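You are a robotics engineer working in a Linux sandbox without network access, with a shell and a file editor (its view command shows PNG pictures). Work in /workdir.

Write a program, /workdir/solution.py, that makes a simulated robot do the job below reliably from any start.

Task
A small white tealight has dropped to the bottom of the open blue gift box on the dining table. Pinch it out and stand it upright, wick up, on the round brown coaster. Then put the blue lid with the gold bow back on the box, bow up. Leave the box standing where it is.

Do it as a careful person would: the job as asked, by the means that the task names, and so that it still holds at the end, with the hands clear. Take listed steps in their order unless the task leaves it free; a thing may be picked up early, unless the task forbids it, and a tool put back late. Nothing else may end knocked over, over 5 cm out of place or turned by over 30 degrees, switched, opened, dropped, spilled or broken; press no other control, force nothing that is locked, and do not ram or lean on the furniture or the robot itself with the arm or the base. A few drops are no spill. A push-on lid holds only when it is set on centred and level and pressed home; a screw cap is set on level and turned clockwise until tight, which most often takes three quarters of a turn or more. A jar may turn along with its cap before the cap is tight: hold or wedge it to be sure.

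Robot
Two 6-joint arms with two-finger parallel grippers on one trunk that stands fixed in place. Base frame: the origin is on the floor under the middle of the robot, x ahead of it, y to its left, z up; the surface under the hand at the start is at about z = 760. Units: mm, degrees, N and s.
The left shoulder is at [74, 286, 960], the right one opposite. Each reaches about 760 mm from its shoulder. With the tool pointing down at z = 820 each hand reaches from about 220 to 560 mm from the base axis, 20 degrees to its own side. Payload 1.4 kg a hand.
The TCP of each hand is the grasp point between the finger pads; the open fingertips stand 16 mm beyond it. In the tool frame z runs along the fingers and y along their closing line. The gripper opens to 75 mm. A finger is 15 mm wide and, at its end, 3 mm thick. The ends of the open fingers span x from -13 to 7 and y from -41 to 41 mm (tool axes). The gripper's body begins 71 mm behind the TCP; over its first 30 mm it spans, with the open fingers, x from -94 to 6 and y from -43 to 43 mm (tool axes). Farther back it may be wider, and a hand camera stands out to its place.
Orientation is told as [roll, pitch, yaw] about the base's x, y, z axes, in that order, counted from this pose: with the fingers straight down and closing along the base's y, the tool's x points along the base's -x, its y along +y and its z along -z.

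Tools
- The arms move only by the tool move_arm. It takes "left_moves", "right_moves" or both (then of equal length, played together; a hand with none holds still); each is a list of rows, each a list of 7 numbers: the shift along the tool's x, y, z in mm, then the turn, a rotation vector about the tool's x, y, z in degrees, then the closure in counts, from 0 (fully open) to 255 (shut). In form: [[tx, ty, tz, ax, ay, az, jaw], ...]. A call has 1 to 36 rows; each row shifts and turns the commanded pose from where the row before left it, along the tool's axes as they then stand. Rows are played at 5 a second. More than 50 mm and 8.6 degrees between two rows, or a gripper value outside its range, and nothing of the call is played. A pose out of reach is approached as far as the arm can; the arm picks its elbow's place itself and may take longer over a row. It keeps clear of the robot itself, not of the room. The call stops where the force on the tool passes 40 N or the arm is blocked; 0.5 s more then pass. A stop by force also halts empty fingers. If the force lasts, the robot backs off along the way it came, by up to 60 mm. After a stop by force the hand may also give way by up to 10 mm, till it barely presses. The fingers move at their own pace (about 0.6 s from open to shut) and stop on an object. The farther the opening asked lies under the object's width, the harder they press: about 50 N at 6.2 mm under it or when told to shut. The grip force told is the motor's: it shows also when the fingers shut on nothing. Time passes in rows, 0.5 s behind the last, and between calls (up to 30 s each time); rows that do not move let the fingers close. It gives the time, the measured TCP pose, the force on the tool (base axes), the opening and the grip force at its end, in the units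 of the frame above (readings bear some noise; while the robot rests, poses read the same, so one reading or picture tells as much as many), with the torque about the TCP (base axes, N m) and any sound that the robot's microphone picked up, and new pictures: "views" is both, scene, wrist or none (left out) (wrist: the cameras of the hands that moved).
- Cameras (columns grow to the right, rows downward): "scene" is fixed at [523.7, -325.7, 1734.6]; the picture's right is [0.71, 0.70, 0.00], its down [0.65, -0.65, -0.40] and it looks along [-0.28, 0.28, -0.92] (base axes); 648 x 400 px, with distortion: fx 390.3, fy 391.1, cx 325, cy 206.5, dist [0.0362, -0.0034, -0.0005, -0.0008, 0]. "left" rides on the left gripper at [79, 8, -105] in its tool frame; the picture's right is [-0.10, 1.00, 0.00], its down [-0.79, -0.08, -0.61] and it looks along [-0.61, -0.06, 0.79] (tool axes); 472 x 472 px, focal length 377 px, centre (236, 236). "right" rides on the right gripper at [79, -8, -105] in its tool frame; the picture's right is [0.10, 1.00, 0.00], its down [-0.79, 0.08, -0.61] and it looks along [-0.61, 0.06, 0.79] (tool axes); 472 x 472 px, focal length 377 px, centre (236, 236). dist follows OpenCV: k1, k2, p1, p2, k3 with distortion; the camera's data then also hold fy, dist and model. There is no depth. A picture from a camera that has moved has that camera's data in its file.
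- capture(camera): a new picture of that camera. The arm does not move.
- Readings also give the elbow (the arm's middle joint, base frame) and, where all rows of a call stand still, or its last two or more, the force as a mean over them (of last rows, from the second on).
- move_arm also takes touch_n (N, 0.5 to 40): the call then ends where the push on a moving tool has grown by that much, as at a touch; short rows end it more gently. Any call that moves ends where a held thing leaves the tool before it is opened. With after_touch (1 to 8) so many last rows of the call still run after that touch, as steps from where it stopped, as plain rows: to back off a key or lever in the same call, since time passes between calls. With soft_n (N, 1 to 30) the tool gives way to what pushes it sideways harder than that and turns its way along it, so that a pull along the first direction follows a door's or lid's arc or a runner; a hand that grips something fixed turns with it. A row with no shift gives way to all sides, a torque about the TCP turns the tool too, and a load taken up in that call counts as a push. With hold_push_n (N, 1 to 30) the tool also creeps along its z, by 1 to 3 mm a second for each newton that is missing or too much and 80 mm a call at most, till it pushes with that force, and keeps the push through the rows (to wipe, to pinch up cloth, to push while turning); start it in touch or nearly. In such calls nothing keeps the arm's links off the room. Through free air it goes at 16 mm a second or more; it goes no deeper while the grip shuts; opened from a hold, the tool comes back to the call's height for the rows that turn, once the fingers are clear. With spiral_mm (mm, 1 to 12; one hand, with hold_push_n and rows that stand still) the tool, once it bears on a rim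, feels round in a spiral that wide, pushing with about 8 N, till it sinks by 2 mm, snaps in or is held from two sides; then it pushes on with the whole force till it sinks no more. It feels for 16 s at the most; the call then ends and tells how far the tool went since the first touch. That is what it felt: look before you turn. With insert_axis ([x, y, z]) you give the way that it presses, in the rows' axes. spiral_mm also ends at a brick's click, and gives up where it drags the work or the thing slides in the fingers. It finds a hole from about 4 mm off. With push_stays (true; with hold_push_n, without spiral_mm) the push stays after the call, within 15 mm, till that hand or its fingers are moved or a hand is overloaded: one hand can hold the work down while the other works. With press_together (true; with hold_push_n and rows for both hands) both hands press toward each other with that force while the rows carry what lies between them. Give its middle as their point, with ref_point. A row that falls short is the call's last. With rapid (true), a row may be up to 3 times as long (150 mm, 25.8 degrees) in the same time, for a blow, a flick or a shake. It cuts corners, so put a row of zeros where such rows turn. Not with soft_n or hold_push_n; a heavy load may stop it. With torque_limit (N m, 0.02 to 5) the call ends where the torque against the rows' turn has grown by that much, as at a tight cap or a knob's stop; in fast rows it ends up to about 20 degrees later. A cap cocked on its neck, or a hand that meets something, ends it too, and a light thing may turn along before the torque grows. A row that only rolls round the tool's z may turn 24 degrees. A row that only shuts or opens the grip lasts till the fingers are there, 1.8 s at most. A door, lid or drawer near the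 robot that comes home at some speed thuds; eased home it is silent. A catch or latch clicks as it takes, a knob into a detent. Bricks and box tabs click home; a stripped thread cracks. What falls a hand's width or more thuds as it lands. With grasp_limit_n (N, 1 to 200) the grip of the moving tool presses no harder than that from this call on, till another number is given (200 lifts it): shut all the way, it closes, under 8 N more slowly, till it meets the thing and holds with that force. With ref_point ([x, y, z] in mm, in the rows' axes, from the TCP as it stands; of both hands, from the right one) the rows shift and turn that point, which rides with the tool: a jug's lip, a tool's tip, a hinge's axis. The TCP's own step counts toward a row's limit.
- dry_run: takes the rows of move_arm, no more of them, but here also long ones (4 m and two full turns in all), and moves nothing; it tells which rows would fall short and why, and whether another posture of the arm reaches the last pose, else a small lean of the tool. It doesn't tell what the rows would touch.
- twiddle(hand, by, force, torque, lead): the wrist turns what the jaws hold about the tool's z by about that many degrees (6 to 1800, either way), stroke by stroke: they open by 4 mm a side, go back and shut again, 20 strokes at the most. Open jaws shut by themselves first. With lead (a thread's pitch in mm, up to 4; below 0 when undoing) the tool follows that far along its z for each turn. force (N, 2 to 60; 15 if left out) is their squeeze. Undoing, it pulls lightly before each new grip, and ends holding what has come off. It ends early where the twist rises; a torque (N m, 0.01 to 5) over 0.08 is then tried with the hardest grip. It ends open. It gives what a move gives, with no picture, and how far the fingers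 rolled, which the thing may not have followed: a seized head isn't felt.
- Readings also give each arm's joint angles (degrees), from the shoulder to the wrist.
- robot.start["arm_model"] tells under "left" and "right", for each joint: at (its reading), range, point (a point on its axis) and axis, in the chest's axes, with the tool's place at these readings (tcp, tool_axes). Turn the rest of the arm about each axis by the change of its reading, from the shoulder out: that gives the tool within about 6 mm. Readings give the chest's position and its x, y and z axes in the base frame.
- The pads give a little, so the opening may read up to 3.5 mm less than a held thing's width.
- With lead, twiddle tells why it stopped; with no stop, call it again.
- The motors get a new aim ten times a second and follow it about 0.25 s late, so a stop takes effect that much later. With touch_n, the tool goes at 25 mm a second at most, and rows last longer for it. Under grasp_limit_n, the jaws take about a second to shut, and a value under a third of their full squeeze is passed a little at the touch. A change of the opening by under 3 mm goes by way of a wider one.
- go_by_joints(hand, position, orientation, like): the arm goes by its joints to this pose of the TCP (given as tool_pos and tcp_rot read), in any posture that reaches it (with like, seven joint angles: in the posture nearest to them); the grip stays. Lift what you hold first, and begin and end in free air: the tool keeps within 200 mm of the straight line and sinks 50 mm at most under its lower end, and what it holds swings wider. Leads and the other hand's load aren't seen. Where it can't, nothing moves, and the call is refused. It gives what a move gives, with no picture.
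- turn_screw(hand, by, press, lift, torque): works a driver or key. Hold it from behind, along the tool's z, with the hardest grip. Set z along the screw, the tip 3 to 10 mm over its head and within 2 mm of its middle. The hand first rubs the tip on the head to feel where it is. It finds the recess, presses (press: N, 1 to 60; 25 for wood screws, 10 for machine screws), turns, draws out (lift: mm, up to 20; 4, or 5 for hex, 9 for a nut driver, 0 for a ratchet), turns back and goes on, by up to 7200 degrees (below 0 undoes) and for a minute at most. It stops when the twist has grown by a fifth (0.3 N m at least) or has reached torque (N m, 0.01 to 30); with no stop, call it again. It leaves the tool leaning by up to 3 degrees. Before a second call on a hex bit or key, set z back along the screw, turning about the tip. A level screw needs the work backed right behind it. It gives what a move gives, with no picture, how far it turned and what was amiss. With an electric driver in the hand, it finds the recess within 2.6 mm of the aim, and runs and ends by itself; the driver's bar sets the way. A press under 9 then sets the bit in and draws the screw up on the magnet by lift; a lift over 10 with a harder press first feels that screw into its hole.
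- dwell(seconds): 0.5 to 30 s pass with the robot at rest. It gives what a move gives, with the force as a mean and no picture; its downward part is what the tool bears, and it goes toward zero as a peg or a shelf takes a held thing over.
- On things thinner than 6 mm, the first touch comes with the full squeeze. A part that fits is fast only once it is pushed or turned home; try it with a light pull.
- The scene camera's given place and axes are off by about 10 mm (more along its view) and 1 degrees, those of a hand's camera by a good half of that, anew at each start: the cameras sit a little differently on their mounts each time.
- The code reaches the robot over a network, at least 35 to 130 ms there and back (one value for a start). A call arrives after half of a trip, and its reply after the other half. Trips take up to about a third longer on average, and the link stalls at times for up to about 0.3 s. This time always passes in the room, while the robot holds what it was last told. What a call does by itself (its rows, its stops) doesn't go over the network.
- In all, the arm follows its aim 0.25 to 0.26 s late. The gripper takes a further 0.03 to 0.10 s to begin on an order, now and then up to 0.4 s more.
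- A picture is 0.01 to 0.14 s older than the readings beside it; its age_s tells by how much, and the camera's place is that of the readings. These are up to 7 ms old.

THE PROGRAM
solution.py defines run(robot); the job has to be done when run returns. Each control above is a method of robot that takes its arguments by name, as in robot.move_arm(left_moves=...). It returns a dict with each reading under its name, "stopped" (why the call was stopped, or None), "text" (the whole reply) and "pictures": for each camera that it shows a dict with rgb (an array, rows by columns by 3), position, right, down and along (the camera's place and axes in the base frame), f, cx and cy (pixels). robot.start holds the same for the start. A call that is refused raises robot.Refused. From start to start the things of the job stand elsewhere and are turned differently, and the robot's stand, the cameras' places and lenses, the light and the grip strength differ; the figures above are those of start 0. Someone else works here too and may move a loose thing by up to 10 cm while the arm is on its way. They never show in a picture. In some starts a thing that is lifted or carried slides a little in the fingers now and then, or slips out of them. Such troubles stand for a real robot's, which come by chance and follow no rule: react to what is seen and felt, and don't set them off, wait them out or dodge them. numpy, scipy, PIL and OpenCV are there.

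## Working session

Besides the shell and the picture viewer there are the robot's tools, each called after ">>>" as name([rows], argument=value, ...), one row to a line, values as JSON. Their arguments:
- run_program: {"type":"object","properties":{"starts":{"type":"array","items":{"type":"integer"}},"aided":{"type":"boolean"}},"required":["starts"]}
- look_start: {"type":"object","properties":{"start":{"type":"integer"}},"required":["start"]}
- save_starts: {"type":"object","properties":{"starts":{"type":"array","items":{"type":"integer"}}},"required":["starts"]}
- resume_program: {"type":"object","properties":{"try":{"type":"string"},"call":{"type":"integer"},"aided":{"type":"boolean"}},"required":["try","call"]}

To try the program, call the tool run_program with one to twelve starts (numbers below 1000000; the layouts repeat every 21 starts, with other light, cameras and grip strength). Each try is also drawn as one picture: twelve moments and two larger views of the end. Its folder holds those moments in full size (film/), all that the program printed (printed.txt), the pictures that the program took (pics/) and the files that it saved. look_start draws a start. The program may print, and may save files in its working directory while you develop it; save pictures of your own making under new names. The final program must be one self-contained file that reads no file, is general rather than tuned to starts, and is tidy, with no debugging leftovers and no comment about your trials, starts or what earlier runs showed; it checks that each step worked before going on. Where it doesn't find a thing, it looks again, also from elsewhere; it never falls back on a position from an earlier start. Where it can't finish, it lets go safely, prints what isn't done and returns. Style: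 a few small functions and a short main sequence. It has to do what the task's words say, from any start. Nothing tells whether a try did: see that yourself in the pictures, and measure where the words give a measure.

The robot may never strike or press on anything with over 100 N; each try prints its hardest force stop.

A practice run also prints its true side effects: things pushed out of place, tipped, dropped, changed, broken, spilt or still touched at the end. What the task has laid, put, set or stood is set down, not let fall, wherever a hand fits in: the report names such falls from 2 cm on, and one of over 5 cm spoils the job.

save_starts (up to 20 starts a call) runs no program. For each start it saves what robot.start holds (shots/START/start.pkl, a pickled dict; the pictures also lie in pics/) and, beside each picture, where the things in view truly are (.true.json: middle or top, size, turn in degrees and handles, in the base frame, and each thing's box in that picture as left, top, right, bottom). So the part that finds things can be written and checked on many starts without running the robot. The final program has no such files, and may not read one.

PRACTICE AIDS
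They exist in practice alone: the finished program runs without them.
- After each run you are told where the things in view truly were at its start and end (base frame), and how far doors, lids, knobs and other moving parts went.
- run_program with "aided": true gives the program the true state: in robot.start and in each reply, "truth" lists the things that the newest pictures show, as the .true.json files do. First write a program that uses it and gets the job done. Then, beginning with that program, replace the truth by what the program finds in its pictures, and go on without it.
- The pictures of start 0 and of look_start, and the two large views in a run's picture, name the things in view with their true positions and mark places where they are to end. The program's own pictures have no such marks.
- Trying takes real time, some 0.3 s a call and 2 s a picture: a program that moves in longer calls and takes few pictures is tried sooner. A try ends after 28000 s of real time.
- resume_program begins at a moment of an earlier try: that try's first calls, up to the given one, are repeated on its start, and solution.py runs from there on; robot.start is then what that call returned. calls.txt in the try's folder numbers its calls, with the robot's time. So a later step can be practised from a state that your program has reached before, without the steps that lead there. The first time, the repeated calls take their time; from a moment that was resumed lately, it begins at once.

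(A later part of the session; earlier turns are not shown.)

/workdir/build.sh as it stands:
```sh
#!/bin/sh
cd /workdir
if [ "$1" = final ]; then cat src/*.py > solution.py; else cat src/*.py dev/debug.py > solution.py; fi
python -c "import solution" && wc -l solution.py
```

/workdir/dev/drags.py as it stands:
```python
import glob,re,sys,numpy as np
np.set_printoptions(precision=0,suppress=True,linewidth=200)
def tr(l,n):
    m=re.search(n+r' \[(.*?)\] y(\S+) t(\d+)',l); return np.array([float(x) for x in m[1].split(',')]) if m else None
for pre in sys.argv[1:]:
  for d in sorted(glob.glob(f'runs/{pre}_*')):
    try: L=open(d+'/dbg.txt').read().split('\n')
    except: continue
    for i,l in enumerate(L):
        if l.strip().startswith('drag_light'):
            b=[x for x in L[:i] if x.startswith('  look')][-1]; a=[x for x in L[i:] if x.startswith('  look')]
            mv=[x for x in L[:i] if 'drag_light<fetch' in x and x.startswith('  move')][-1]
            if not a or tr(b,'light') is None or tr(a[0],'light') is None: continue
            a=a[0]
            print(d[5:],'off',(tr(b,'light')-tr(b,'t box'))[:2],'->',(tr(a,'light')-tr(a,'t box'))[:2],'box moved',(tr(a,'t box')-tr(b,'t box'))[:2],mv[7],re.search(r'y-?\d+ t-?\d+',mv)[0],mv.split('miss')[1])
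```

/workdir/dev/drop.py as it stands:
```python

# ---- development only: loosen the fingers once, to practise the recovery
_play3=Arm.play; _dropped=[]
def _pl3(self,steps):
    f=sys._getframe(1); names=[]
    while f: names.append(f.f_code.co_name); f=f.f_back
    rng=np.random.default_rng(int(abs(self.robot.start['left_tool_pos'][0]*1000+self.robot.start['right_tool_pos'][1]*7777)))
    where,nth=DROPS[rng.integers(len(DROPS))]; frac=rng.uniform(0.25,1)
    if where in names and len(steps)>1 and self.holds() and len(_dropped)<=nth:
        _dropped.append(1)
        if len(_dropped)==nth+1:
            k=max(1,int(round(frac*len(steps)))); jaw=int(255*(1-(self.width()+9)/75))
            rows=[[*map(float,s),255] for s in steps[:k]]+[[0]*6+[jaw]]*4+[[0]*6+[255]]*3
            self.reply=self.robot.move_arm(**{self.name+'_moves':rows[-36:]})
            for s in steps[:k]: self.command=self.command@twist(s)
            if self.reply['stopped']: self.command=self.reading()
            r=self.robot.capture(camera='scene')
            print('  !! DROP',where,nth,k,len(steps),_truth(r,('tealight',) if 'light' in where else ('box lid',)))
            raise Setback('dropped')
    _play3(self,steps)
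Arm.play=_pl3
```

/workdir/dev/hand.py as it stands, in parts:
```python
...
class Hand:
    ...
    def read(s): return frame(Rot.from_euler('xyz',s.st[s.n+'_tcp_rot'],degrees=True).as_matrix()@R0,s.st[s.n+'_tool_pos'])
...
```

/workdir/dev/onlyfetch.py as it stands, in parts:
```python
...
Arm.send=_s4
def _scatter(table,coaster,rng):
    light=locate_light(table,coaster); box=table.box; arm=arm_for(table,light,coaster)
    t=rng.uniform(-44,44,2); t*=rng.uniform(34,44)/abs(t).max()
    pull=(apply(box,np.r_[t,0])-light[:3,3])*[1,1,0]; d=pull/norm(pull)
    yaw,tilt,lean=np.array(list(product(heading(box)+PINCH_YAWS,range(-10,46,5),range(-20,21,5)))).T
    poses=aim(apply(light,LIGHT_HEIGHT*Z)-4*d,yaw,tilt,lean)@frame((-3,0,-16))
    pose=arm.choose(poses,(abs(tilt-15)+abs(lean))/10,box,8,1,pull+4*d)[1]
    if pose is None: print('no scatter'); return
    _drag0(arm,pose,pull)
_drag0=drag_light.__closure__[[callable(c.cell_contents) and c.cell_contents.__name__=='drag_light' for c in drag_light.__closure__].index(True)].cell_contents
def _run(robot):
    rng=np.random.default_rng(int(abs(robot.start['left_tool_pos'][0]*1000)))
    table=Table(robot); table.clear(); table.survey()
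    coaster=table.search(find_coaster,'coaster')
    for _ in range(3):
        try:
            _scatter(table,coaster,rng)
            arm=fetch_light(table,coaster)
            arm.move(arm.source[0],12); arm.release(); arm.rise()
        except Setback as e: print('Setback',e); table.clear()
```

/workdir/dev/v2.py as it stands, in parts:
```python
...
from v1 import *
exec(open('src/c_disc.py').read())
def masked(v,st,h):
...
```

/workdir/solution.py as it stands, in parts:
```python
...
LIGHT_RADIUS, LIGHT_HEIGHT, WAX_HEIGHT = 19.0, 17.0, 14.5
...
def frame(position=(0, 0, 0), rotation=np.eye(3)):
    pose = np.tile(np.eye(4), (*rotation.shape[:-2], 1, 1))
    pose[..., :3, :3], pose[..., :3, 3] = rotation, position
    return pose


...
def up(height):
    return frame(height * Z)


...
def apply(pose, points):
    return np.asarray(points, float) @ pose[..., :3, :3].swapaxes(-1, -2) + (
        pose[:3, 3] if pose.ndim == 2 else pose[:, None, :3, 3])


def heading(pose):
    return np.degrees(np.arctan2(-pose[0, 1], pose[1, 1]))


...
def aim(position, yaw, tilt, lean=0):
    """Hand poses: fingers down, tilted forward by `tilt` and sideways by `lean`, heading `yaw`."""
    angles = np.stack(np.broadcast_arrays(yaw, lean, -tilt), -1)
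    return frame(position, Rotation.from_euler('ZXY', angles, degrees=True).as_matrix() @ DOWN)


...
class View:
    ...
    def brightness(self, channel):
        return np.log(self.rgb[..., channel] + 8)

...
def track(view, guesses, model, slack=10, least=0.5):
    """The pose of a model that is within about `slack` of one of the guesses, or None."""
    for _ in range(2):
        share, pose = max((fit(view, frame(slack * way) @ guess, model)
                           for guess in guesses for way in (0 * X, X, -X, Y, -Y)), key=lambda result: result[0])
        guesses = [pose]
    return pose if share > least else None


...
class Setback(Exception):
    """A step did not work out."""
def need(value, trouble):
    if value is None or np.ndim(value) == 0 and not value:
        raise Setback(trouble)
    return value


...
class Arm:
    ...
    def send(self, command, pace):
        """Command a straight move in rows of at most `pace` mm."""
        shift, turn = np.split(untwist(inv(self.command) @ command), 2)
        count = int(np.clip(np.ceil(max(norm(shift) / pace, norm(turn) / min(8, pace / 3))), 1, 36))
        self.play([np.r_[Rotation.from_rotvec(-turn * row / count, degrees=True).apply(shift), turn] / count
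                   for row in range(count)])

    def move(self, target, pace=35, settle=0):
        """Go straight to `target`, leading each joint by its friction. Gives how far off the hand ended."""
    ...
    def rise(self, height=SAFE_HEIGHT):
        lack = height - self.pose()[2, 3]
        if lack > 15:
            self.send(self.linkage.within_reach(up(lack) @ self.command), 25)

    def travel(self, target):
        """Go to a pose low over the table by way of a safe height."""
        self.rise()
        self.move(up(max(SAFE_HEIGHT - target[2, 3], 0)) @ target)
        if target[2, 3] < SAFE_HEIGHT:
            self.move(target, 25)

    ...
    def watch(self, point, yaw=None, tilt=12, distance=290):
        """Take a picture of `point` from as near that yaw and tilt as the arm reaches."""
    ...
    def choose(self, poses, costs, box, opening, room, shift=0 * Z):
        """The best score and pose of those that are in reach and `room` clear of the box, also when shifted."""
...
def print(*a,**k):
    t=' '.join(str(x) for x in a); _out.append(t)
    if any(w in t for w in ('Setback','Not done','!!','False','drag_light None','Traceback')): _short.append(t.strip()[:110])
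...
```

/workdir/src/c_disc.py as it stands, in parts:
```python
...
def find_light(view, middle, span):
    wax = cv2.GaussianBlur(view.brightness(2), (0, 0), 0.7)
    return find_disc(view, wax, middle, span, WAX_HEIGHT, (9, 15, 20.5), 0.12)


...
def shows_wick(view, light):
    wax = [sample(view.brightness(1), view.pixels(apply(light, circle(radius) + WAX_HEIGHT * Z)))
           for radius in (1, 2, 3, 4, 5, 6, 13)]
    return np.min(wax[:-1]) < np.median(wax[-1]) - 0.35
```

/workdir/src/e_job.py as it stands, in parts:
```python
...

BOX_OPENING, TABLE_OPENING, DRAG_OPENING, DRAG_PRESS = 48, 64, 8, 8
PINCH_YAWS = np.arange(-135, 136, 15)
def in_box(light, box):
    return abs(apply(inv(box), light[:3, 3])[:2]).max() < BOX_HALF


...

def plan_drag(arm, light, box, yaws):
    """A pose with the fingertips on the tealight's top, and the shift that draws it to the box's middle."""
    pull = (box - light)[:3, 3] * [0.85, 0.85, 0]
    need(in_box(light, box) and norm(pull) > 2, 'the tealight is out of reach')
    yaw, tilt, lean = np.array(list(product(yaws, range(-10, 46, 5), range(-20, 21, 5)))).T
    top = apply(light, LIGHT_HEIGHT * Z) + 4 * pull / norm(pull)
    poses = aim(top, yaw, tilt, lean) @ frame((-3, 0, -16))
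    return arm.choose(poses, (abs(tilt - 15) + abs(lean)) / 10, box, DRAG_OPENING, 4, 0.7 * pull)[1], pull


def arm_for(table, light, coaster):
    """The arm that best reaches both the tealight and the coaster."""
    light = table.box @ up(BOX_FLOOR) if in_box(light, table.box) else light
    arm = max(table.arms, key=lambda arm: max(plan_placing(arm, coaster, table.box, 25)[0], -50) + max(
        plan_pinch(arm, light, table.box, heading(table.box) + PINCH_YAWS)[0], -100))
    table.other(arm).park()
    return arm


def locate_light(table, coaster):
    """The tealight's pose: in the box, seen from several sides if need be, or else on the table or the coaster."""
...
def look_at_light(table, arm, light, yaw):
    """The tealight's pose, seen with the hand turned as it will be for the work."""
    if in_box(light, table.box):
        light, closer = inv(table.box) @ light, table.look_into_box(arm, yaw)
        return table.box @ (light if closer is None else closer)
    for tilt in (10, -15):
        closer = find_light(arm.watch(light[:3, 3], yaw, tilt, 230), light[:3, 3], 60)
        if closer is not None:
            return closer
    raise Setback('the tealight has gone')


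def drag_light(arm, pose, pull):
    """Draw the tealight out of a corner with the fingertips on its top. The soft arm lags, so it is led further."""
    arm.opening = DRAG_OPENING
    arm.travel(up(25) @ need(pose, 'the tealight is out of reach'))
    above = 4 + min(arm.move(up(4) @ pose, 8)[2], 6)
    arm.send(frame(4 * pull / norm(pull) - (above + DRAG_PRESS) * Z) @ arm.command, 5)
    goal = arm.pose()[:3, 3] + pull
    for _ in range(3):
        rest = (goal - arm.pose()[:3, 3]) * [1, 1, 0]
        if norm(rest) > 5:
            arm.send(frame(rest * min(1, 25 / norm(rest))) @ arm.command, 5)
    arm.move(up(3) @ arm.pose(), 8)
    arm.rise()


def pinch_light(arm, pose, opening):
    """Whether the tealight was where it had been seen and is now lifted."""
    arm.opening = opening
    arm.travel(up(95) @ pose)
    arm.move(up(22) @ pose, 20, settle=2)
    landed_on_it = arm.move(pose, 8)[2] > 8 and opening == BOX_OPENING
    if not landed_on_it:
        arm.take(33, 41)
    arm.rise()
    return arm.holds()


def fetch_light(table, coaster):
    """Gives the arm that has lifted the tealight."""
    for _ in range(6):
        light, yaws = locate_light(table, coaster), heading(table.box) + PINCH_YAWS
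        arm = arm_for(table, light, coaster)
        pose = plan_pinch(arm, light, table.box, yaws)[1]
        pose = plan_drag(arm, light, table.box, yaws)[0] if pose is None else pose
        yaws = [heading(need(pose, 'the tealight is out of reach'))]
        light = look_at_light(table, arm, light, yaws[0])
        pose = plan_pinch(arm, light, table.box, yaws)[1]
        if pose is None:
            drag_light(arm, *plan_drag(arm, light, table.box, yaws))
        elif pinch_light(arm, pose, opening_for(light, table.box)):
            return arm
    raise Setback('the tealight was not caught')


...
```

```bash
cd /workdir; python - <<'E'
p='src/e_job.py'; s=open(p).read()
a=s.index("def plan_drag("); b=s.index("def arm_for(")
s=s[:a]+'''def plan_drag(arm, light, box, yaws):
    """A pose with the fingertips on the tealight's top, and a shift that draws it toward the box's middle.

    The fingertips stand behind the wick: in front of it they would roll the tealight over.
    """
    offset = (box - light)[:3, 3] * [1, 1, 0]
    need(in_box(light, box) and norm(offset) > 2, 'the tealight is out of reach')
    way = offset / norm(offset)
    yaw, tilt, lean = np.array(list(product(yaws, range(-15, 46, 5), range(-25, 26, 5)))).T
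    poses = aim(apply(light, LIGHT_HEIGHT * Z) - 5 * way, yaw, tilt, lean) @ frame((-4, 0, -16))
    for length, room in ((30, 7), (22, 5), (15, -8)):
        pull = way * min(length, 0.85 * norm(offset))
        pose = arm.choose(poses, (abs(tilt - 15) + abs(lean)) / 20, box, 0, room, pull)[1]
        if pose is not None:
            return pose, pull
    raise Setback('the tealight is out of reach')


'''+s[b:]
a=s.index("def drag_light("); b=s.index("def pinch_light(")
s=s[:a]+'''def drag_light(arm, pose, pull):
    """Draw the tealight away from the wall with the fingertips on its top. The soft arm lags, so it is led on."""
    arm.opening = DRAG_OPENING
    arm.travel(up(25) @ pose)
    above = 4 + min(arm.move(up(4) @ pose, 8)[2], 6)
    arm.send(up(-above - DRAG_PRESS) @ arm.command, 5)
    goal = arm.pose()[:3, 3] + pull
    for _ in range(4):
        rest = goal - arm.pose()[:3, 3]
        if rest @ pull < 4 * norm(pull) or rest[2] > 4:
            break
        arm.send(frame(rest * [1, 1, 0] * min(1, 18 / norm(rest))) @ arm.command, 5)
    arm.move(up(3) @ arm.pose(), 8)
    arm.rise()


'''+s[b:]
s=s.replace("48, 64, 8, 8","48, 64, 1, 8")
s=s.replace('''        yaws = [heading(need(pose, 'the tealight is out of reach'))]
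''','''        yaws = [heading(pose)]
''')
s=s.replace("for _ in range(6):\n        light, yaws","for _ in range(8):\n        light, yaws")
s=s.replace('''        closer = find_light(arm.watch(light[:3, 3], yaw, tilt, 230), light[:3, 3], 60)
        if closer is not None:
''','''        view = arm.watch(light[:3, 3], yaw, tilt, 230)
        closer = find_light(view, light[:3, 3], 60)
        if closer is not None and shows_wick(view, closer):
''')
open(p,'w').write(s)
p='src/c_disc.py'; s=open(p).read()
s=s.replace("wax = cv2.GaussianBlur(view.brightness(2), (0, 0), 0.7)","wax = cv2.GaussianBlur(np.minimum(view.brightness(0) + 0.1, view.brightness(2)), (0, 0), 0.7)")
open(p,'w').write(s)
p='dev/onlyfetch.py'; s=open(p).read()
a=s.index("def _scatter("); b=s.index("_drag0=")
s=s[:a]+'''def _scatter(table,coaster,rng):
    t=rng.uniform(-44,44,2); t*=rng.uniform(36,44)/abs(t).max()
    for _ in range(3):
        light=locate_light(table,coaster); box=table.box; arm=arm_for(table,light,coaster)
        pull=(apply(box,np.r_[t,0])-light[:3,3])*[1,1,0]; d=pull/norm(pull)
        if norm(pull)<8: return
        yaw,tilt,lean=np.array(list(product(heading(box)+PINCH_YAWS,range(-10,46,5),range(-25,26,5)))).T
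        poses=aim(apply(light,LIGHT_HEIGHT*Z)-6*d,yaw,tilt,lean)@frame((-4,0,-16))
        for L in (45,35,25,15):
            pp=d*min(L,norm(pull))
            pose=arm.choose(poses,(abs(tilt-15)+abs(lean))/20,box,0,3,pp)[1]
            if pose is not None: break
        if pose is None: print('no scatter'); return
        _drag0(arm,pose,pp)
        if norm(pp-pull)<1: return
'''+s[b:]
s=s.replace("for _ in range(3):\n        try:","for _ in range(2):\n        try:")
open(p,'w').write(s)
E
./build.sh; cat dev/onlyfetch.py >> solution.py; python -c "import solution; print(solution._drag0)"
```

```text
1123 solution.py
<function drag_light at 0x7f1004a62ca0>
```

>>> run_program(starts=[78,64,61,75,79,80,81,82], aided=true)

```text
start 78: the program ran to its end; ended at 139 s after 98 calls; force stops 0; side effects: none; picture: runs/027_start78/film.png
truly, at the start (base frame, mm): tealight middle [520.0, 192.0, 772.0], turned -90.0 degrees; coaster top [469.0, -104.0, 766.0], turned 157.0 degrees; box lid middle [505.0, 431.0, 786.0], turned -38.0 degrees; gift box middle [520.0, 192.0, 808.0], turned -90.0 degrees; napkin ring middle [370.0, 72.0, 774.0], turned -90.0 degrees; coaster middle [469.0, -104.0, 763.0], turned 157.0 degrees
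truly, at the end (base frame, mm): tealight middle [540.0, 193.0, 772.0], turned -90.0 degrees; coaster top [469.0, -104.0, 766.0], turned 157.0 degrees; box lid middle [505.0, 431.0, 786.0], turned -38.0 degrees; gift box middle [523.0, 192.0, 808.0], turned -90.0 degrees; napkin ring middle [370.0, 72.0, 774.0], turned -90.0 degrees; deer figurine middle [765.0, 176.0, 845.0], turned 118.0 degrees; small snowy fir tree middle [785.0, 324.0, 950.0], turned -115.0 degrees; footed jar middle [790.0, 360.0, 829.0], turned -90.0 degrees; jar lid middle [692.0, 450.0, 816.0], turned -10.0 degrees; coaster middle [469.0, -104.0, 763.0], turned 157.0 degrees
drag_light None; drag_light None

start 64: the program ran to its end; ended at 158 s after 119 calls; force stops 0; side effects: none; picture: runs/027_start64/film.png
truly, at the start (base frame, mm): tealight middle [520.0, -162.0, 772.0], turned -90.0 degrees; coaster top [570.0, -339.0, 766.0], turned 52.0 degrees; box lid middle [517.0, 78.0, 786.0], turned 38.0 degrees; gift box middle [520.0, -162.0, 808.0], turned -90.0 degrees; napkin ring middle [370.0, -282.0, 774.0], turned -90.0 degrees; coaster middle [570.0, -339.0, 763.0], turned 52.0 degrees
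truly, at the end (base frame, mm): tealight middle [531.0, -182.0, 772.0], turned -82.0 degrees; coaster top [570.0, -339.0, 766.0], turned 52.0 degrees; box lid middle [517.0, 78.0, 786.0], turned 38.0 degrees; gift box middle [520.0, -162.0, 808.0], turned -90.0 degrees; coaster middle [570.0, -339.0, 763.0], turned 52.0 degrees; napkin ring middle [370.0, -282.0, 774.0], turned -90.0 degrees; deer figurine middle [765.0, 126.0, 845.0], turned 118.0 degrees
drag_light None; drag_light None; drag_light None

start 61: the program ran to its end; ended at 172 s after 130 calls; force stops 0; side effects: none; picture: runs/027_start61/film.png
truly, at the start (base frame, mm): tealight middle [520.0, -183.0, 772.0], turned -90.0 degrees; coaster top [635.0, -336.0, 766.0], turned -95.0 degrees; box lid middle [430.0, 125.0, 786.0], turned 68.0 degrees; gift box middle [520.0, -183.0, 808.0], turned -90.0 degrees; napkin ring middle [370.0, -303.0, 774.0], turned -90.0 degrees; coaster middle [635.0, -336.0, 763.0], turned -95.0 degrees
truly, at the end (base frame, mm): tealight middle [531.0, -165.0, 772.0], turned -98.0 degrees; coaster top [635.0, -336.0, 766.0], turned -95.0 degrees; box lid middle [430.0, 125.0, 786.0], turned 68.0 degrees; gift box middle [524.0, -175.0, 808.0], turned -90.0 degrees; coaster middle [635.0, -336.0, 763.0], turned -95.0 degrees; deer figurine middle [765.0, 126.0, 845.0], turned 118.0 degrees
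drag_light None; drag_light None; drag_light None

start 75: the program ran to its end; ended at 164 s after 126 calls; force stops 0; side effects: none; picture: runs/027_start75/film.png
truly, at the start (base frame, mm): tealight middle [536.0, 0.0, 772.0], turned -90.0 degrees; coaster top [625.0, -285.0, 766.0], turned -2.0 degrees; box lid middle [504.0, 328.0, 786.0], turned 74.0 degrees; gift box middle [536.0, 0.0, 808.0], turned -90.0 degrees; napkin ring middle [386.0, -120.0, 774.0], turned -90.0 degrees
truly, at the end (base frame, mm): tealight middle [529.0, 11.0, 772.0], turned -90.0 degrees; coaster top [625.0, -285.0, 766.0], turned -2.0 degrees; box lid middle [504.0, 328.0, 786.0], turned 74.0 degrees; gift box middle [536.0, 0.0, 808.0], turned -90.0 degrees; napkin ring middle [386.0, -120.0, 774.0], turned -90.0 degrees; coaster middle [625.0, -285.0, 763.0], turned -2.0 degrees; deer figurine middle [815.0, 176.0, 845.0], turned 118.0 degrees
drag_light None; drag_light None; drag_light None

start 79: the program ran to its end; ended at 151 s after 112 calls; force stops 0; side effects: none; picture: runs/027_start79/film.png
truly, at the start (base frame, mm): tealight middle [520.0, -52.0, 772.0], turned -90.0 degrees; coaster top [526.0, -242.0, 766.0], turned 148.0 degrees; box lid middle [461.0, 97.0, 786.0], turned 90.0 degrees; gift box middle [520.0, -52.0, 808.0], turned -90.0 degrees; napkin ring middle [370.0, -172.0, 774.0], turned -90.0 degrees; coaster middle [526.0, -242.0, 763.0], turned 148.0 degrees
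truly, at the end (base frame, mm): tealight middle [500.0, -48.0, 772.0], turned -93.0 degrees; coaster top [526.0, -242.0, 766.0], turned 148.0 degrees; box lid middle [481.0, 187.0, 786.0], turned 93.0 degrees; gift box middle [515.0, -48.0, 808.0], turned -91.0 degrees; napkin ring middle [370.0, -172.0, 774.0], turned -90.0 degrees; coaster middle [526.0, -242.0, 763.0], turned 148.0 degrees; deer figurine middle [765.0, 226.0, 845.0], turned 118.0 degrees
drag_light None; drag_light None; drag_light None

start 80: the program ran to its end; ended at 127 s after 99 calls; force stops 0; side effects: none; picture: runs/027_start80/film.png
truly, at the start (base frame, mm): tealight middle [520.0, -148.0, 772.0], turned -90.0 degrees; coaster top [566.0, -387.0, 766.0], turned 11.0 degrees; box lid middle [446.0, 29.0, 786.0], turned 37.0 degrees; gift box middle [520.0, -148.0, 808.0], turned -90.0 degrees; napkin ring middle [370.0, -268.0, 774.0], turned -90.0 degrees; coaster middle [566.0, -387.0, 763.0], turned 11.0 degrees
truly, at the end (base frame, mm): tealight middle [515.0, -137.0, 772.0], turned -92.0 degrees; coaster top [566.0, -387.0, 766.0], turned 11.0 degrees; box lid middle [446.0, 29.0, 786.0], turned 37.0 degrees; gift box middle [520.0, -147.0, 808.0], turned -90.0 degrees; napkin ring middle [370.0, -268.0, 774.0], turned -90.0 degrees; coaster middle [566.0, -387.0, 763.0], turned 11.0 degrees; deer figurine middle [765.0, 126.0, 845.0], turned 118.0 degrees; jar lid middle [692.0, 400.0, 816.0], turned -10.0 degrees
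drag_light None; drag_light None

start 81: the program ran to its end; ended at 146 s after 111 calls; force stops 0; side effects: none; picture: runs/027_start81/film.png
truly, at the start (base frame, mm): tealight middle [520.0, -37.0, 772.0], turned -90.0 degrees; coaster top [566.0, -193.0, 766.0], turned 3.0 degrees; box lid middle [393.0, 230.0, 786.0], turned 49.0 degrees; gift box middle [520.0, -37.0, 808.0], turned -90.0 degrees; napkin ring middle [370.0, -157.0, 774.0], turned -90.0 degrees; coaster middle [566.0, -193.0, 763.0], turned 3.0 degrees
truly, at the end (base frame, mm): tealight middle [517.0, -27.0, 772.0], turned -89.0 degrees; coaster top [566.0, -193.0, 766.0], turned 3.0 degrees; box lid middle [393.0, 230.0, 786.0], turned 49.0 degrees; gift box middle [520.0, -37.0, 808.0], turned -90.0 degrees; coaster middle [566.0, -193.0, 763.0], turned 3.0 degrees; napkin ring middle [370.0, -157.0, 774.0], turned -90.0 degrees; deer figurine middle [765.0, 176.0, 845.0], turned 118.0 degrees; jar lid middle [692.0, 450.0, 816.0], turned -10.0 degrees
drag_light None; drag_light None; drag_light None

start 82: the program ran to its end; ended at 110 s after 84 calls; force stops 0; side effects: none; picture: runs/027_start82/film.png
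truly, at the start (base frame, mm): tealight middle [520.0, -183.0, 772.0], turned -90.0 degrees; coaster top [635.0, -336.0, 766.0], turned -95.0 degrees; box lid middle [430.0, 125.0, 786.0], turned 68.0 degrees; gift box middle [520.0, -183.0, 808.0], turned -90.0 degrees; napkin ring middle [370.0, -303.0, 774.0], turned -90.0 degrees; coaster middle [635.0, -336.0, 763.0], turned -95.0 degrees
truly, at the end (base frame, mm): tealight middle [539.0, -180.0, 772.0], turned -94.0 degrees; coaster top [635.0, -336.0, 766.0], turned -95.0 degrees; box lid middle [430.0, 125.0, 786.0], turned 68.0 degrees; gift box middle [520.0, -184.0, 808.0], turned -90.0 degrees; coaster middle [635.0, -336.0, 763.0], turned -95.0 degrees; napkin ring middle [370.0, -303.0, 774.0], turned -90.0 degrees; deer figurine middle [765.0, 126.0, 845.0], turned 118.0 degrees
drag_light None; drag_light None
```

```bash
cd /workdir; python dev/drags.py 027; grep "send cmd" runs/027_*/dbg.txt | cut -c10-200 | head -70; grep -c "no scatter" runs/027_*/dbg.txt
```

```text
027_start61 off [ 31. -22.] -> [14. -5.] box moved [0. 0.] r y-3 t39  [-0.8  2.2 -1.7] w 0.0
027_start61 off [28. 39.] -> [20. 25.] box moved [0. 0.] r y-17 t33  [-0.7 -1.5 -1.5] w 0.0
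027_start61 off [20. 25.] -> [8. 8.] box moved [0. 0.] r y88 t37  [-0.2 -1.1 -1.6] w 0.0
027_start64 off [ 32. -33.] -> [ 28. -21.] box moved [0. 0.] r y-18 t43  [-1.1  2.3 -2.2] w 0.0
027_start64 off [ 28. -21.] -> [9. 0.] box moved [0. 0.] r y-3 t39  [-1.7  1.9 -2. ] w 0.0
027_start64 off [ 14. -38.] -> [ 12. -20.] box moved [0. 0.] r y-2 t32  [-1.   2.8 -1.7] w 0.0
027_start75 off [22. 29.] -> [ 7. 10.] box moved [0. 0.] r y86 t38  [-0.5 -1.1 -2.1] w 0.0
027_start75 off [-40.  21.] -> [-26.  16.] box moved [0. 0.] r y-3 t10  [ 1.8 -3.2 -1.3] w 0.0
027_start75 off [-26.  16.] -> [-8.  9.] box moved [0. 0.] r y-3 t16  [ 2.1 -3.8 -1.9] w 0.0
027_start78 off [-35.  -4.] -> [-6. -3.] box moved [0. 0.] l y-93 t25  [-0.7  0.4 -1.5] w 0.0
027_start78 off [44. -1.] -> [16.  3.] box moved [0. 0.] l y73 t25  [-0.6 -0.1 -1.9] w 0.0
027_start79 off [-32.  39.] -> [-18.  26.] box moved [0. 0.] r y60 t32  [ 1.3 -3.8 -0.7] w 0.0
027_start79 off [-18.  26.] -> [-2. 14.] box moved [0. 0.] r y-1 t21  [ 2.8 -4.3 -1.4] w 0.0
027_start79 off [-34.  -6.] -> [-15.  -1.] box moved [0. 0.] r y89 t25  [ 0.1 -0.  -2.2] w 0.0
027_start80 off [-36.  34.] -> [-25.  27.] box moved [0. 0.] r y-1 t10  [ 2.7 -5.3 -0.5] w 0.0
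027_start80 off [-25.  27.] -> [-5.  8.] box moved [0. 0.] r y-0 t16  [ 1.4 -5.2 -2.3] w 0.0
027_start81 off [36. 14.] -> [24.  7.] box moved [0. 0.] r y91 t32  [ 0.4 -0.9 -1.5] w 0.0
027_start81 off [-31.  37.] -> [-17.  25.] box moved [0. 0.] r y62 t32  [ 0.9 -2.8 -1.4] w 0.0
027_start81 off [-17.  25.] -> [-1. 11.] box moved [0. 0.] r y1 t21  [ 1.6 -3.6 -0.9] w 0.0
027_start82 off [28.  8.] -> [15.  2.] box moved [0. 0.] r y-2 t39  [-1.4 -1.2 -1.7] w 0.0
027_start82 off [44. 14.] -> [18.  5.] box moved [ 0. -1.] r y-78 t25  [-0.7 -1.2 -1.5] w 0.0
start61/dbg.txt:    send cmd [  0.   0. -14.] went [ 5.2  1.2 -6.2] tipz 20.3 F [-1.7, -0.8, 3.9]
start61/dbg.txt:    send cmd [-14.4  10.8   0. ] went [-2.3  4.9 -0. ] tipz 20.5 F [5.7, 0.0, 1.8]
start61/dbg.txt:    send cmd [-15.4   9.3   0. ] went [-15.1  11.1   0.1] tipz 20.6 F [4.7, 0.2, 1.7]
start61/dbg.txt:    send cmd [-6.7  2.   0. ] went [-5.8  3.3 -0.1] tipz 20.5 F [5.4, 0.1, 2.0]
start61/dbg.txt:    send cmd [  0.   0. -14.] went [ 4.6  1.8 -4.3] tipz 22.3 F [-1.5, -1.4, 5.1]
start61/dbg.txt:    send cmd [-10.6 -14.5   0. ] went [ 0.1 -5.   0.3] tipz 23.0 F [4.2, 3.0, 0.8]
start61/dbg.txt:    send cmd [-12.9 -12.6   0. ] went [-12.2 -14.8  -0.1] tipz 22.9 F [4.8, 2.1, 1.1]
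start61/dbg.txt:    send cmd [  0.    0.  -15.5] went [ 3.8  0.4 -7.2] tipz 20.8 F [-0.5, -0.1, 4.0]
start61/dbg.txt:    send cmd [-11.3 -14.    0. ] went [-0.7 -3.4  0.5] tipz 21.6 F [4.8, 3.1, 1.8]
start61/dbg.txt:    send cmd [-12.2 -13.2   0. ] went [-10.4 -14.3  -0.2] tipz 21.4 F [4.7, 1.1, 1.6]
start61/dbg.txt:    send cmd [-6.  -3.4  0. ] went [-4.5 -4.  -0.2] tipz 21.1 F [6.3, 0.9, 2.6]
start64/dbg.txt:    send cmd [  0.   0. -14.] went [ 4.3  1.  -6.8] tipz 19.7 F [-2.8, -0.1, 6.5]
start64/dbg.txt:    send cmd [-10.4  10.8   0. ] went [-1.5  4.5 -0. ] tipz 19.9 F [3.0, 0.1, 2.6]
start64/dbg.txt:    send cmd [-8.9  6.3  0. ] went [-7.3  8.1  0.1] tipz 20.1 F [4.9, 0.1, 1.4]
start64/dbg.txt:    send cmd [  0.    0.  -14.1] went [ 3.5  1.2 -7.2] tipz 19.5 F [1.4, -0.6, 4.1]
start64/dbg.txt:    send cmd [-14.2  11.    0. ] went [-2.5  4.4 -0. ] tipz 19.7 F [5.6, 0.2, 2.3]
start64/dbg.txt:    send cmd [-15.    9.9   0. ] went [-14.   13.3   0.1] tipz 19.8 F [4.7, 0.3, 1.4]
start64/dbg.txt:    send cmd [-7.1  0.6  0. ] went [-6.6  2.3  0. ] tipz 19.8 F [4.7, 2.0, 0.9]
start64/dbg.txt:    send cmd [  0.    0.  -14.8] went [ 2.8 -0.6 -7.9] tipz 19.6 F [-1.9, -0.4, 3.8]
start64/dbg.txt:    send cmd [-5.7 17.1  0. ] went [-2.3  8.6  0.5] tipz 20.2 F [-4.3, -4.1, 3.8]
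start64/dbg.txt:    send cmd [-4.7 12.2  0. ] went [-4.5 12.9  0. ] tipz 20.2 F [-4.4, -3.5, 2.0]
start75/dbg.txt:    send cmd [  0.    0.  -16.5] went [ 4.2  2.9 -7.9] tipz 21.2 F [2.0, 1.8, 3.2]
start75/dbg.txt:    send cmd [-11.3 -14.    0. ] went [-2.7 -5.2 -0.1] tipz 21.4 F [6.2, 4.1, 2.1]
start75/dbg.txt:    send cmd [-11.9 -13.5   0. ] went [-10.6 -14.   -0.6] tipz 20.9 F [0.2, 0.7, 2.6]
start75/dbg.txt:    send cmd [-5.5 -4.2  0. ] went [-6.  -4.5  0.2] tipz 21.0 F [6.2, 4.2, 0.8]
start75/dbg.txt:    send cmd [  0.    0.  -17.9] went [  1.2   1.2 -11. ] tipz 19.8 F [-2.0, -1.4, 4.5]
start75/dbg.txt:    send cmd [12.5 -8.2  0. ] went [ 8.1 -1.2 -0.7] tipz 19.2 F [-7.3, -2.7, 3.1]
start75/dbg.txt:    send cmd [ 4.4 -7.1  0. ] went [ 5.8 -6.5  0.1] tipz 19.3 F [-6.1, -1.3, 2.5]
start75/dbg.txt:    send cmd [  0.   0. -18.] went [  1.    1.2 -11.1] tipz 19.7 F [1.5, 0.7, 6.2]
start75/dbg.txt:    send cmd [ 14.7 -10.3   0. ] went [11.7 -3.7 -0.2] tipz 19.5 F [-13.0, -5.6, 3.5]
start75/dbg.txt:    send cmd [ 6.3 -9.   0. ] went [ 7.4 -7.2  0. ] tipz 19.5 F [-11.5, -4.6, 3.7]
start78/dbg.txt:    send cmd [  0.    0.  -13.6] went [ 1.6 -0.1 -7.5] tipz 18.6 F [1.5, 0.3, 5.1]
start78/dbg.txt:    send cmd [18.   1.3  0. ] went [ 5.5  0.3 -0.2] tipz 18.5 F [-11.0, 0.8, 4.5]
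start78/dbg.txt:    send cmd [17.9  1.4  0. ] went [19.   0.9  0.2] tipz 18.7 F [-7.3, 0.1, 3.4]
start78/dbg.txt:    send cmd [5.1 0.9 0. ] went [6.4 0.6 0.1] tipz 18.8 F [-7.0, -0.2, 3.0]
start78/dbg.txt:    send cmd [  0.   0. -15.] went [ 1.  -0.2 -8.1] tipz 19.5 F [1.1, -0.3, 4.8]
start78/dbg.txt:    send cmd [-17.9   1.7   0. ] went [-1.3 -0.2  0.1] tipz 19.9 F [9.1, -3.5, 2.1]
start78/dbg.txt:    send cmd [-17.9   1.9   0. ] went [-16.1   2.3  -0.1] tipz 19.8 F [4.7, -2.1, 1.4]
start78/dbg.txt:    send cmd [-12.5   0.8   0. ] went [-11.8   0.8  -0.1] tipz 19.7 F [5.3, -1.4, 2.5]
start79/dbg.txt:    send cmd [  0.    0.  -13.8] went [ 0.1  0.4 -6.5] tipz 19.8 F [0.4, 0.8, 2.8]
start79/dbg.txt:    send cmd [ 11.7 -13.6   0. ] went [ 9.3 -8.3 -0.4] tipz 19.6 F [-8.8, -2.2, 2.0]
start79/dbg.txt:    send cmd [ 5.  -8.4  0. ] went [ 5.9 -7.2 -0.1] tipz 19.6 F [-1.6, 2.0, 3.0]
start79/dbg.txt:    send cmd [  0.    0.  -14.6] went [ 1.9  1.5 -7.7] tipz 19.7 F [0.1, 0.4, 3.7]
start79/dbg.txt:    send cmd [ 10.6 -14.6   0. ] went [  9.3 -11.5  -0.4] tipz 19.3 F [-6.2, -2.3, 4.1]
start79/dbg.txt:    send cmd [  6.4 -10.2   0. ] went [ 5.7 -7.2  0.3] tipz 19.6 F [-3.3, 0.2, 2.6]
start79/dbg.txt:    send cmd [  0.   0. -12.] went [ 0.5  0.3 -4.4] tipz 20.2 F [5.8, 1.5, 4.8]
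start79/dbg.txt:    send cmd [17.6  3.5  0. ] went [10.7  3.1 -0.3] tipz 20.0 F [-14.4, -4.6, 3.9]
start79/dbg.txt:    send cmd [10.9  1.2  0. ] went [10.   1.7  0.1] tipz 20.1 F [-14.3, -5.1, 3.4]
start80/dbg.txt:    send cmd [  0.    0.  -12.4] went [ 0.2  1.  -5.7] tipz 19.6 F [-0.4, 0.5, 4.2]
start80/dbg.txt:    send cmd [ 10.6 -10.6   0. ] went [ 6.  -4.8 -0.2] tipz 19.5 F [-6.7, -1.0, 3.4]
start80/dbg.txt:    send cmd [ 4.6 -5.8  0. ] went [ 5.4 -4.9  0. ] tipz 19.5 F [-5.4, -0.5, 3.5]
start80/dbg.txt:    send cmd [  0.    0.  -12.5] went [ 1.2 -0.  -6.1] tipz 19.2 F [0.2, 1.2, 4.2]
start80/dbg.txt:    send cmd [ 11.7 -13.7   0. ] went [ 8.1 -7.5  0.1] tipz 19.3 F [-7.8, -1.1, 4.0]
start80/dbg.txt:    send cmd [ 10.7 -14.5   0. ] went [ 11.7 -14.2   0.3] tipz 19.6 F [-5.7, -0.9, 2.8]
start81/dbg.txt:    send cmd [  0.    0.  -15.2] went [ 4.9  1.8 -6.8] tipz 21.1 F [-0.9, -0.5, 2.8]
start81/dbg.txt:    send cmd [-16.5  -7.2   0. ] went [-4.4 -1.7  0.4] tipz 21.7 F [4.9, 2.7, 1.4]
start81/dbg.txt:    send cmd [-15.8  -7.2   0. ] went [-15.2  -6.6  -0.3] tipz 21.5 F [4.1, 3.5, 1.6]
start81/dbg.txt:    send cmd [  0.    0.  -16.2] went [  0.1   1.3 -10.4] tipz 18.2 F [-3.0, -1.9, 4.3]
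start81/dbg.txt:    send cmd [ 11.8 -13.6   0. ] went [ 7.4 -6.6 -0.7] tipz 17.7 F [-6.6, -1.8, 2.3]
start81/dbg.txt:    send cmd [ 7.1 -9.9  0. ] went [ 7.4 -9.5 -0. ] tipz 17.7 F [-7.1, -2.0, 2.3]
start81/dbg.txt:    send cmd [  0.    0.  -16.4] went [ 1.   0.7 -9.5] tipz 19.6 F [-2.3, -1.1, 3.0]
start81/dbg.txt:    send cmd [ 10.5 -14.6   0. ] went [  9.7 -11.2  -0.6] tipz 19.0 F [-8.1, -3.7, 3.4]
start81/dbg.txt:    send cmd [  5.7 -10.1   0. ] went [ 7.5 -8.1  0.3] tipz 19.4 F [-1.9, -0.1, 3.3]
start82/dbg.txt:    send cmd [  0.    0.  -14.9] went [ 4.9  1.  -5.8] tipz 21.7 F [-0.8, 0.1, 5.3]
start82/dbg.txt:    send cmd [-17.6  -4.    0. ] went [-4.8 -0.7  0.4] tipz 22.4 F [5.4, 1.8, 1.3]
start82/dbg.txt:    send cmd [-17.5  -4.3   0. ] went [-15.6  -4.9  -0. ] tipz 22.4 F [4.6, 1.7, 1.5]
start82/dbg.txt:    send cmd [  0.    0.  -16.3] went [ 0.4 -0.1 -8.6] tipz 20.2 F [-6.4, -2.4, 5.2]
start82/dbg.txt:    send cmd [-17.2  -5.3   0. ] went [-1.3  0.1  0.7] tipz 21.1 F [5.8, 1.2, 3.2]
start82/dbg.txt:    send cmd [-17.1  -5.6   0. ] went [-11.8  -5.   -0. ] tipz 21.2 F [4.9, 2.4, 3.0]
start82/dbg.txt:    send cmd [-15.6  -4.    0. ] went [-15.3  -5.1  -0. ] tipz 21.2 F [5.1, 1.7, 3.4]
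runs/027_start61/dbg.txt:0
runs/027_start64/dbg.txt:0
runs/027_start75/dbg.txt:0
runs/027_start78/dbg.txt:0
runs/027_start79/dbg.txt:0
runs/027_start80/dbg.txt:0
runs/027_start81/dbg.txt:0
runs/027_start82/dbg.txt:0
```

```bash
cd /workdir; ./build.sh; (echo "DROPS=[('hook_lid',0),('hook_lid',1),('hook_lid',2),('hook_lid',2)]"; cat dev/drop.py) >> solution.py; python -c "import solution"
```

```text
1123 solution.py
```

>>> run_program(starts=[83,84,85,86,87,88,89,90], aided=true)

```text
start 83: the program ran to its end; ended at 174 s after 132 calls; force stops 0; side effects: none; picture: runs/028_start83/film.png
truly, at the start (base frame, mm): tealight middle [570.0, 237.0, 772.0], turned -90.0 degrees; coaster top [530.0, 4.0, 766.0], turned -5.0 degrees; box lid middle [554.0, 503.0, 786.0], turned 23.0 degrees; gift box middle [570.0, 237.0, 808.0], turned -90.0 degrees; napkin ring middle [420.0, 117.0, 774.0], turned -90.0 degrees; coaster middle [530.0, 4.0, 763.0], turned -5.0 degrees
truly, at the end (base frame, mm): tealight middle [532.0, 6.0, 774.0], turned -119.0 degrees; coaster top [530.0, 4.0, 766.0], turned -5.0 degrees; box lid middle [575.0, 235.0, 857.0], turned 0.0 degrees; napkin ring middle [420.0, 117.0, 774.0], turned -90.0 degrees; coaster middle [530.0, 4.0, 763.0], turned -5.0 degrees
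Setback: the box is not where it was; !! DROP hook_lid 2 1 3 x lid [558.0, 243.0, 882.0] y0.0 t15; Setback: dropped

start 84: the program ran to its end; ended at 193 s after 147 calls; force stops 0; side effects: none; picture: runs/028_start84/film.png
truly, at the start (base frame, mm): tealight middle [470.0, -127.0, 772.0], turned -90.0 degrees; coaster top [329.0, -381.0, 766.0], turned 41.0 degrees; box lid middle [334.0, 157.0, 786.0], turned 117.0 degrees; gift box middle [470.0, -127.0, 808.0], turned -90.0 degrees; napkin ring middle [320.0, -247.0, 774.0], turned -90.0 degrees; coaster middle [329.0, -381.0, 763.0], turned 41.0 degrees; jar lid middle [642.0, 400.0, 816.0], turned -10.0 degrees
truly, at the end (base frame, mm): tealight middle [330.0, -377.0, 774.0], turned 111.0 degrees; coaster top [331.0, -381.0, 766.0], turned 41.0 degrees; box lid middle [471.0, -116.0, 857.0], turned 6.0 degrees; gift box middle [471.0, -116.0, 808.0], turned -84.0 degrees; napkin ring middle [320.0, -247.0, 774.0], turned -90.0 degrees; coaster middle [331.0, -381.0, 763.0], turned 41.0 degrees; jar lid middle [642.0, 400.0, 816.0], turned -10.0 degrees; small snowy fir tree middle [735.0, 274.0, 950.0], turned -115.0 degrees
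pinch_light False; drag_light None; !! DROP hook_lid 2 3 4 x lid [471.0, -128.0, 871.0] y5.0 t11; Setback: dropped

start 85: the program ran to its end; ended at 201 s after 161 calls; force stops 0; side effects: none; picture: runs/028_start85/film.png
truly, at the start (base frame, mm): tealight middle [520.0, -162.0, 772.0], turned -90.0 degrees; coaster top [570.0, -339.0, 766.0], turned 52.0 degrees; box lid middle [517.0, 78.0, 786.0], turned 38.0 degrees; gift box middle [520.0, -162.0, 808.0], turned -90.0 degrees; napkin ring middle [370.0, -282.0, 774.0], turned -90.0 degrees; coaster middle [570.0, -339.0, 763.0], turned 52.0 degrees
truly, at the end (base frame, mm): tealight middle [571.0, -337.0, 774.0], turned -91.0 degrees; coaster top [570.0, -339.0, 766.0], turned 52.0 degrees; box lid middle [523.0, -157.0, 857.0], turned 1.0 degrees; gift box middle [523.0, -156.0, 808.0], turned -89.0 degrees; napkin ring middle [370.0, -282.0, 774.0], turned -90.0 degrees; coaster middle [570.0, -339.0, 763.0], turned 52.0 degrees
pinch_light False; drag_light None; drag_light None; !! DROP hook_lid 2 3 4 x lid [513.0, -166.0, 882.0] y-1.0 t13; Setback: dropped

start 86: the program ran to its end; ended at 127 s after 103 calls; force stops 0; side effects: none; picture: runs/028_start86/film.png
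truly, at the start (base frame, mm): tealight middle [520.0, 162.0, 772.0], turned -90.0 degrees; coaster top [498.0, 6.0, 766.0], turned -14.0 degrees; box lid middle [452.0, 375.0, 786.0], turned -178.0 degrees; gift box middle [520.0, 162.0, 808.0], turned -90.0 degrees; napkin ring middle [370.0, 42.0, 774.0], turned -90.0 degrees; coaster middle [498.0, 6.0, 763.0], turned -14.0 degrees
truly, at the end (base frame, mm): tealight middle [499.0, 2.0, 774.0], turned -131.0 degrees; coaster top [498.0, 6.0, 766.0], turned -14.0 degrees; box lid middle [523.0, 156.0, 857.0], turned 178.0 degrees; napkin ring middle [370.0, 42.0, 774.0], turned -90.0 degrees; coaster middle [498.0, 6.0, 763.0], turned -14.0 degrees; jar lid middle [692.0, 450.0, 816.0], turned -10.0 degrees
!! DROP hook_lid 0 1 3 x lid [503.0, 149.0, 879.0] y179.0 t18; Setback: dropped

start 87: the program crashed; ended at 161 s after 130 calls; force stops 0; side effects: gift box was pushed out of place; picture: runs/028_start87/film.png
truly, at the start (base frame, mm): tealight middle [520.0, -110.0, 772.0], turned -90.0 degrees; coaster top [589.0, -412.0, 766.0], turned -94.0 degrees; box lid middle [454.0, 143.0, 786.0], turned -23.0 degrees; gift box middle [520.0, -110.0, 808.0], turned -90.0 degrees; napkin ring middle [370.0, -230.0, 774.0], turned -90.0 degrees; coaster middle [589.0, -412.0, 763.0], turned -94.0 degrees
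truly, at the end (base frame, mm): tealight middle [592.0, -410.0, 774.0], turned -103.0 degrees; coaster top [589.0, -412.0, 766.0], turned -94.0 degrees; box lid middle [492.0, 146.0, 876.0], turned 17.0 degrees; gift box middle [456.0, 124.0, 808.0], turned -68.0 degrees; napkin ring middle [370.0, -230.0, 774.0], turned -90.0 degrees; coaster middle [589.0, -412.0, 763.0], turned -94.0 degrees; jar lid middle [692.0, 450.0, 816.0], turned -10.0 degrees
!! DROP hook_lid 2 3 4 x lid [514.0, -112.0, 870.0] y0.0 t12; Setback: dropped; Setback: the right arm fell short; !! right stopped in row 12 (right hand): the held thing left the tool; the commanded pose is now the measured ; Setback: the right arm stopped: stopped in row 12 (right hand): the held thing left the tool; the commanded po; Setback: the box is not where it was; Traceback (most recent call last):
  File "solution.py", line 1121, in run
    try: _run(_Spy(robot))
        
Traceback (most recent call last):
  File "solution.py", line 1121, in run
    try: _run(_Spy(robot))
         ~~~~^^^^^^^^^^^^^
  File "solution.py", line 1052, in run
    elif not attempt(table, shut_box):
             ~~~~~~~^^^^^^^^^^^^^^^^^
  File "solution.py", line 1041, in attempt
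    step(table)
    ~~~~^^^^^^^
  File "solution.py", line 1018, in shut_box
    lid = locate_lid(table)
  File "solution.py", line 884, in locate_lid
    if norm((lid - table.box)[:2, 3]) > 110:
             ~~~~^~~~~~~~~~~
TypeError: unsupported operand type(s) for -: 'float' and 'NoneType'

start 88: the program ran to its end; ended at 166 s after 135 calls; force stops 0; side effects: none; picture: runs/028_start88/film.png
truly, at the start (base frame, mm): tealight middle [520.0, -247.0, 772.0], turned -90.0 degrees; coaster top [571.0, -443.0, 766.0], turned -70.0 degrees; box lid middle [388.0, -48.0, 786.0], turned 89.0 degrees; gift box middle [520.0, -247.0, 808.0], turned -90.0 degrees; napkin ring middle [370.0, -367.0, 774.0], turned -90.0 degrees; coaster middle [571.0, -443.0, 763.0], turned -70.0 degrees
truly, at the end (base frame, mm): tealight middle [573.0, -447.0, 774.0], turned -106.0 degrees; coaster top [571.0, -443.0, 766.0], turned -71.0 degrees; box lid middle [527.0, -249.0, 857.0], turned 4.0 degrees; gift box middle [527.0, -248.0, 808.0], turned -86.0 degrees; napkin ring middle [370.0, -367.0, 774.0], turned -90.0 degrees; coaster middle [571.0, -443.0, 763.0], turned -71.0 degrees; jar lid middle [692.0, 400.0, 816.0], turned -10.0 degrees
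pinch_light False; !! DROP hook_lid 2 3 4 x lid [514.0, -252.0, 882.0] y3.0 t12; Setback: dropped

start 89: the program ran to its end; ended at 187 s after 147 calls; force stops 0; side effects: none; picture: runs/028_start89/film.png
truly, at the start (base frame, mm): tealight middle [417.0, 0.0, 772.0], turned -90.0 degrees; coaster top [332.0, -233.0, 766.0], turned -38.0 degrees; box lid middle [345.0, 329.0, 786.0], turned -116.0 degrees; gift box middle [417.0, 0.0, 808.0], turned -90.0 degrees; napkin ring middle [267.0, -120.0, 774.0], turned -90.0 degrees; coaster middle [332.0, -233.0, 763.0], turned -38.0 degrees
truly, at the end (base frame, mm): tealight middle [336.0, -232.0, 774.0], turned -85.0 degrees; coaster top [332.0, -233.0, 766.0], turned -38.0 degrees; box lid middle [421.0, 1.0, 857.0], turned 178.0 degrees; gift box middle [421.0, 0.0, 808.0], turned -92.0 degrees; coaster middle [332.0, -233.0, 763.0], turned -38.0 degrees; napkin ring middle [267.0, -120.0, 774.0], turned -90.0 degrees; jar lid middle [642.0, 450.0, 816.0], turned -10.0 degrees; small snowy fir tree middle [735.0, 324.0, 950.0], turned -115.0 degrees
pinch_light False; drag_light None; !! DROP hook_lid 2 1 3 x lid [406.0, 5.0, 871.0] y179.0 t12; Setback: dropped

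start 90: the program ran to its end; ended at 195 s after 145 calls; force stops 0; side effects: none; picture: runs/028_start90/film.png
truly, at the start (base frame, mm): tealight middle [520.0, -143.0, 772.0], turned -90.0 degrees; coaster top [561.0, -358.0, 766.0], turned 25.0 degrees; box lid middle [404.0, 117.0, 786.0], turned 60.0 degrees; gift box middle [520.0, -143.0, 808.0], turned -90.0 degrees; napkin ring middle [370.0, -263.0, 774.0], turned -90.0 degrees; coaster middle [561.0, -358.0, 763.0], turned 25.0 degrees
truly, at the end (base frame, mm): tealight middle [544.0, -356.0, 774.0], turned -101.0 degrees; coaster top [561.0, -358.0, 766.0], turned 25.0 degrees; box lid middle [523.0, -142.0, 857.0], turned -1.0 degrees; gift box middle [523.0, -141.0, 808.0], turned -91.0 degrees; napkin ring middle [370.0, -263.0, 774.0], turned -90.0 degrees; coaster middle [561.0, -358.0, 763.0], turned 25.0 degrees
!! DROP hook_lid 2 2 3 x lid [506.0, -148.0, 880.0] y-3.0 t16; Setback: dropped; Setback: the lid slipped out
```

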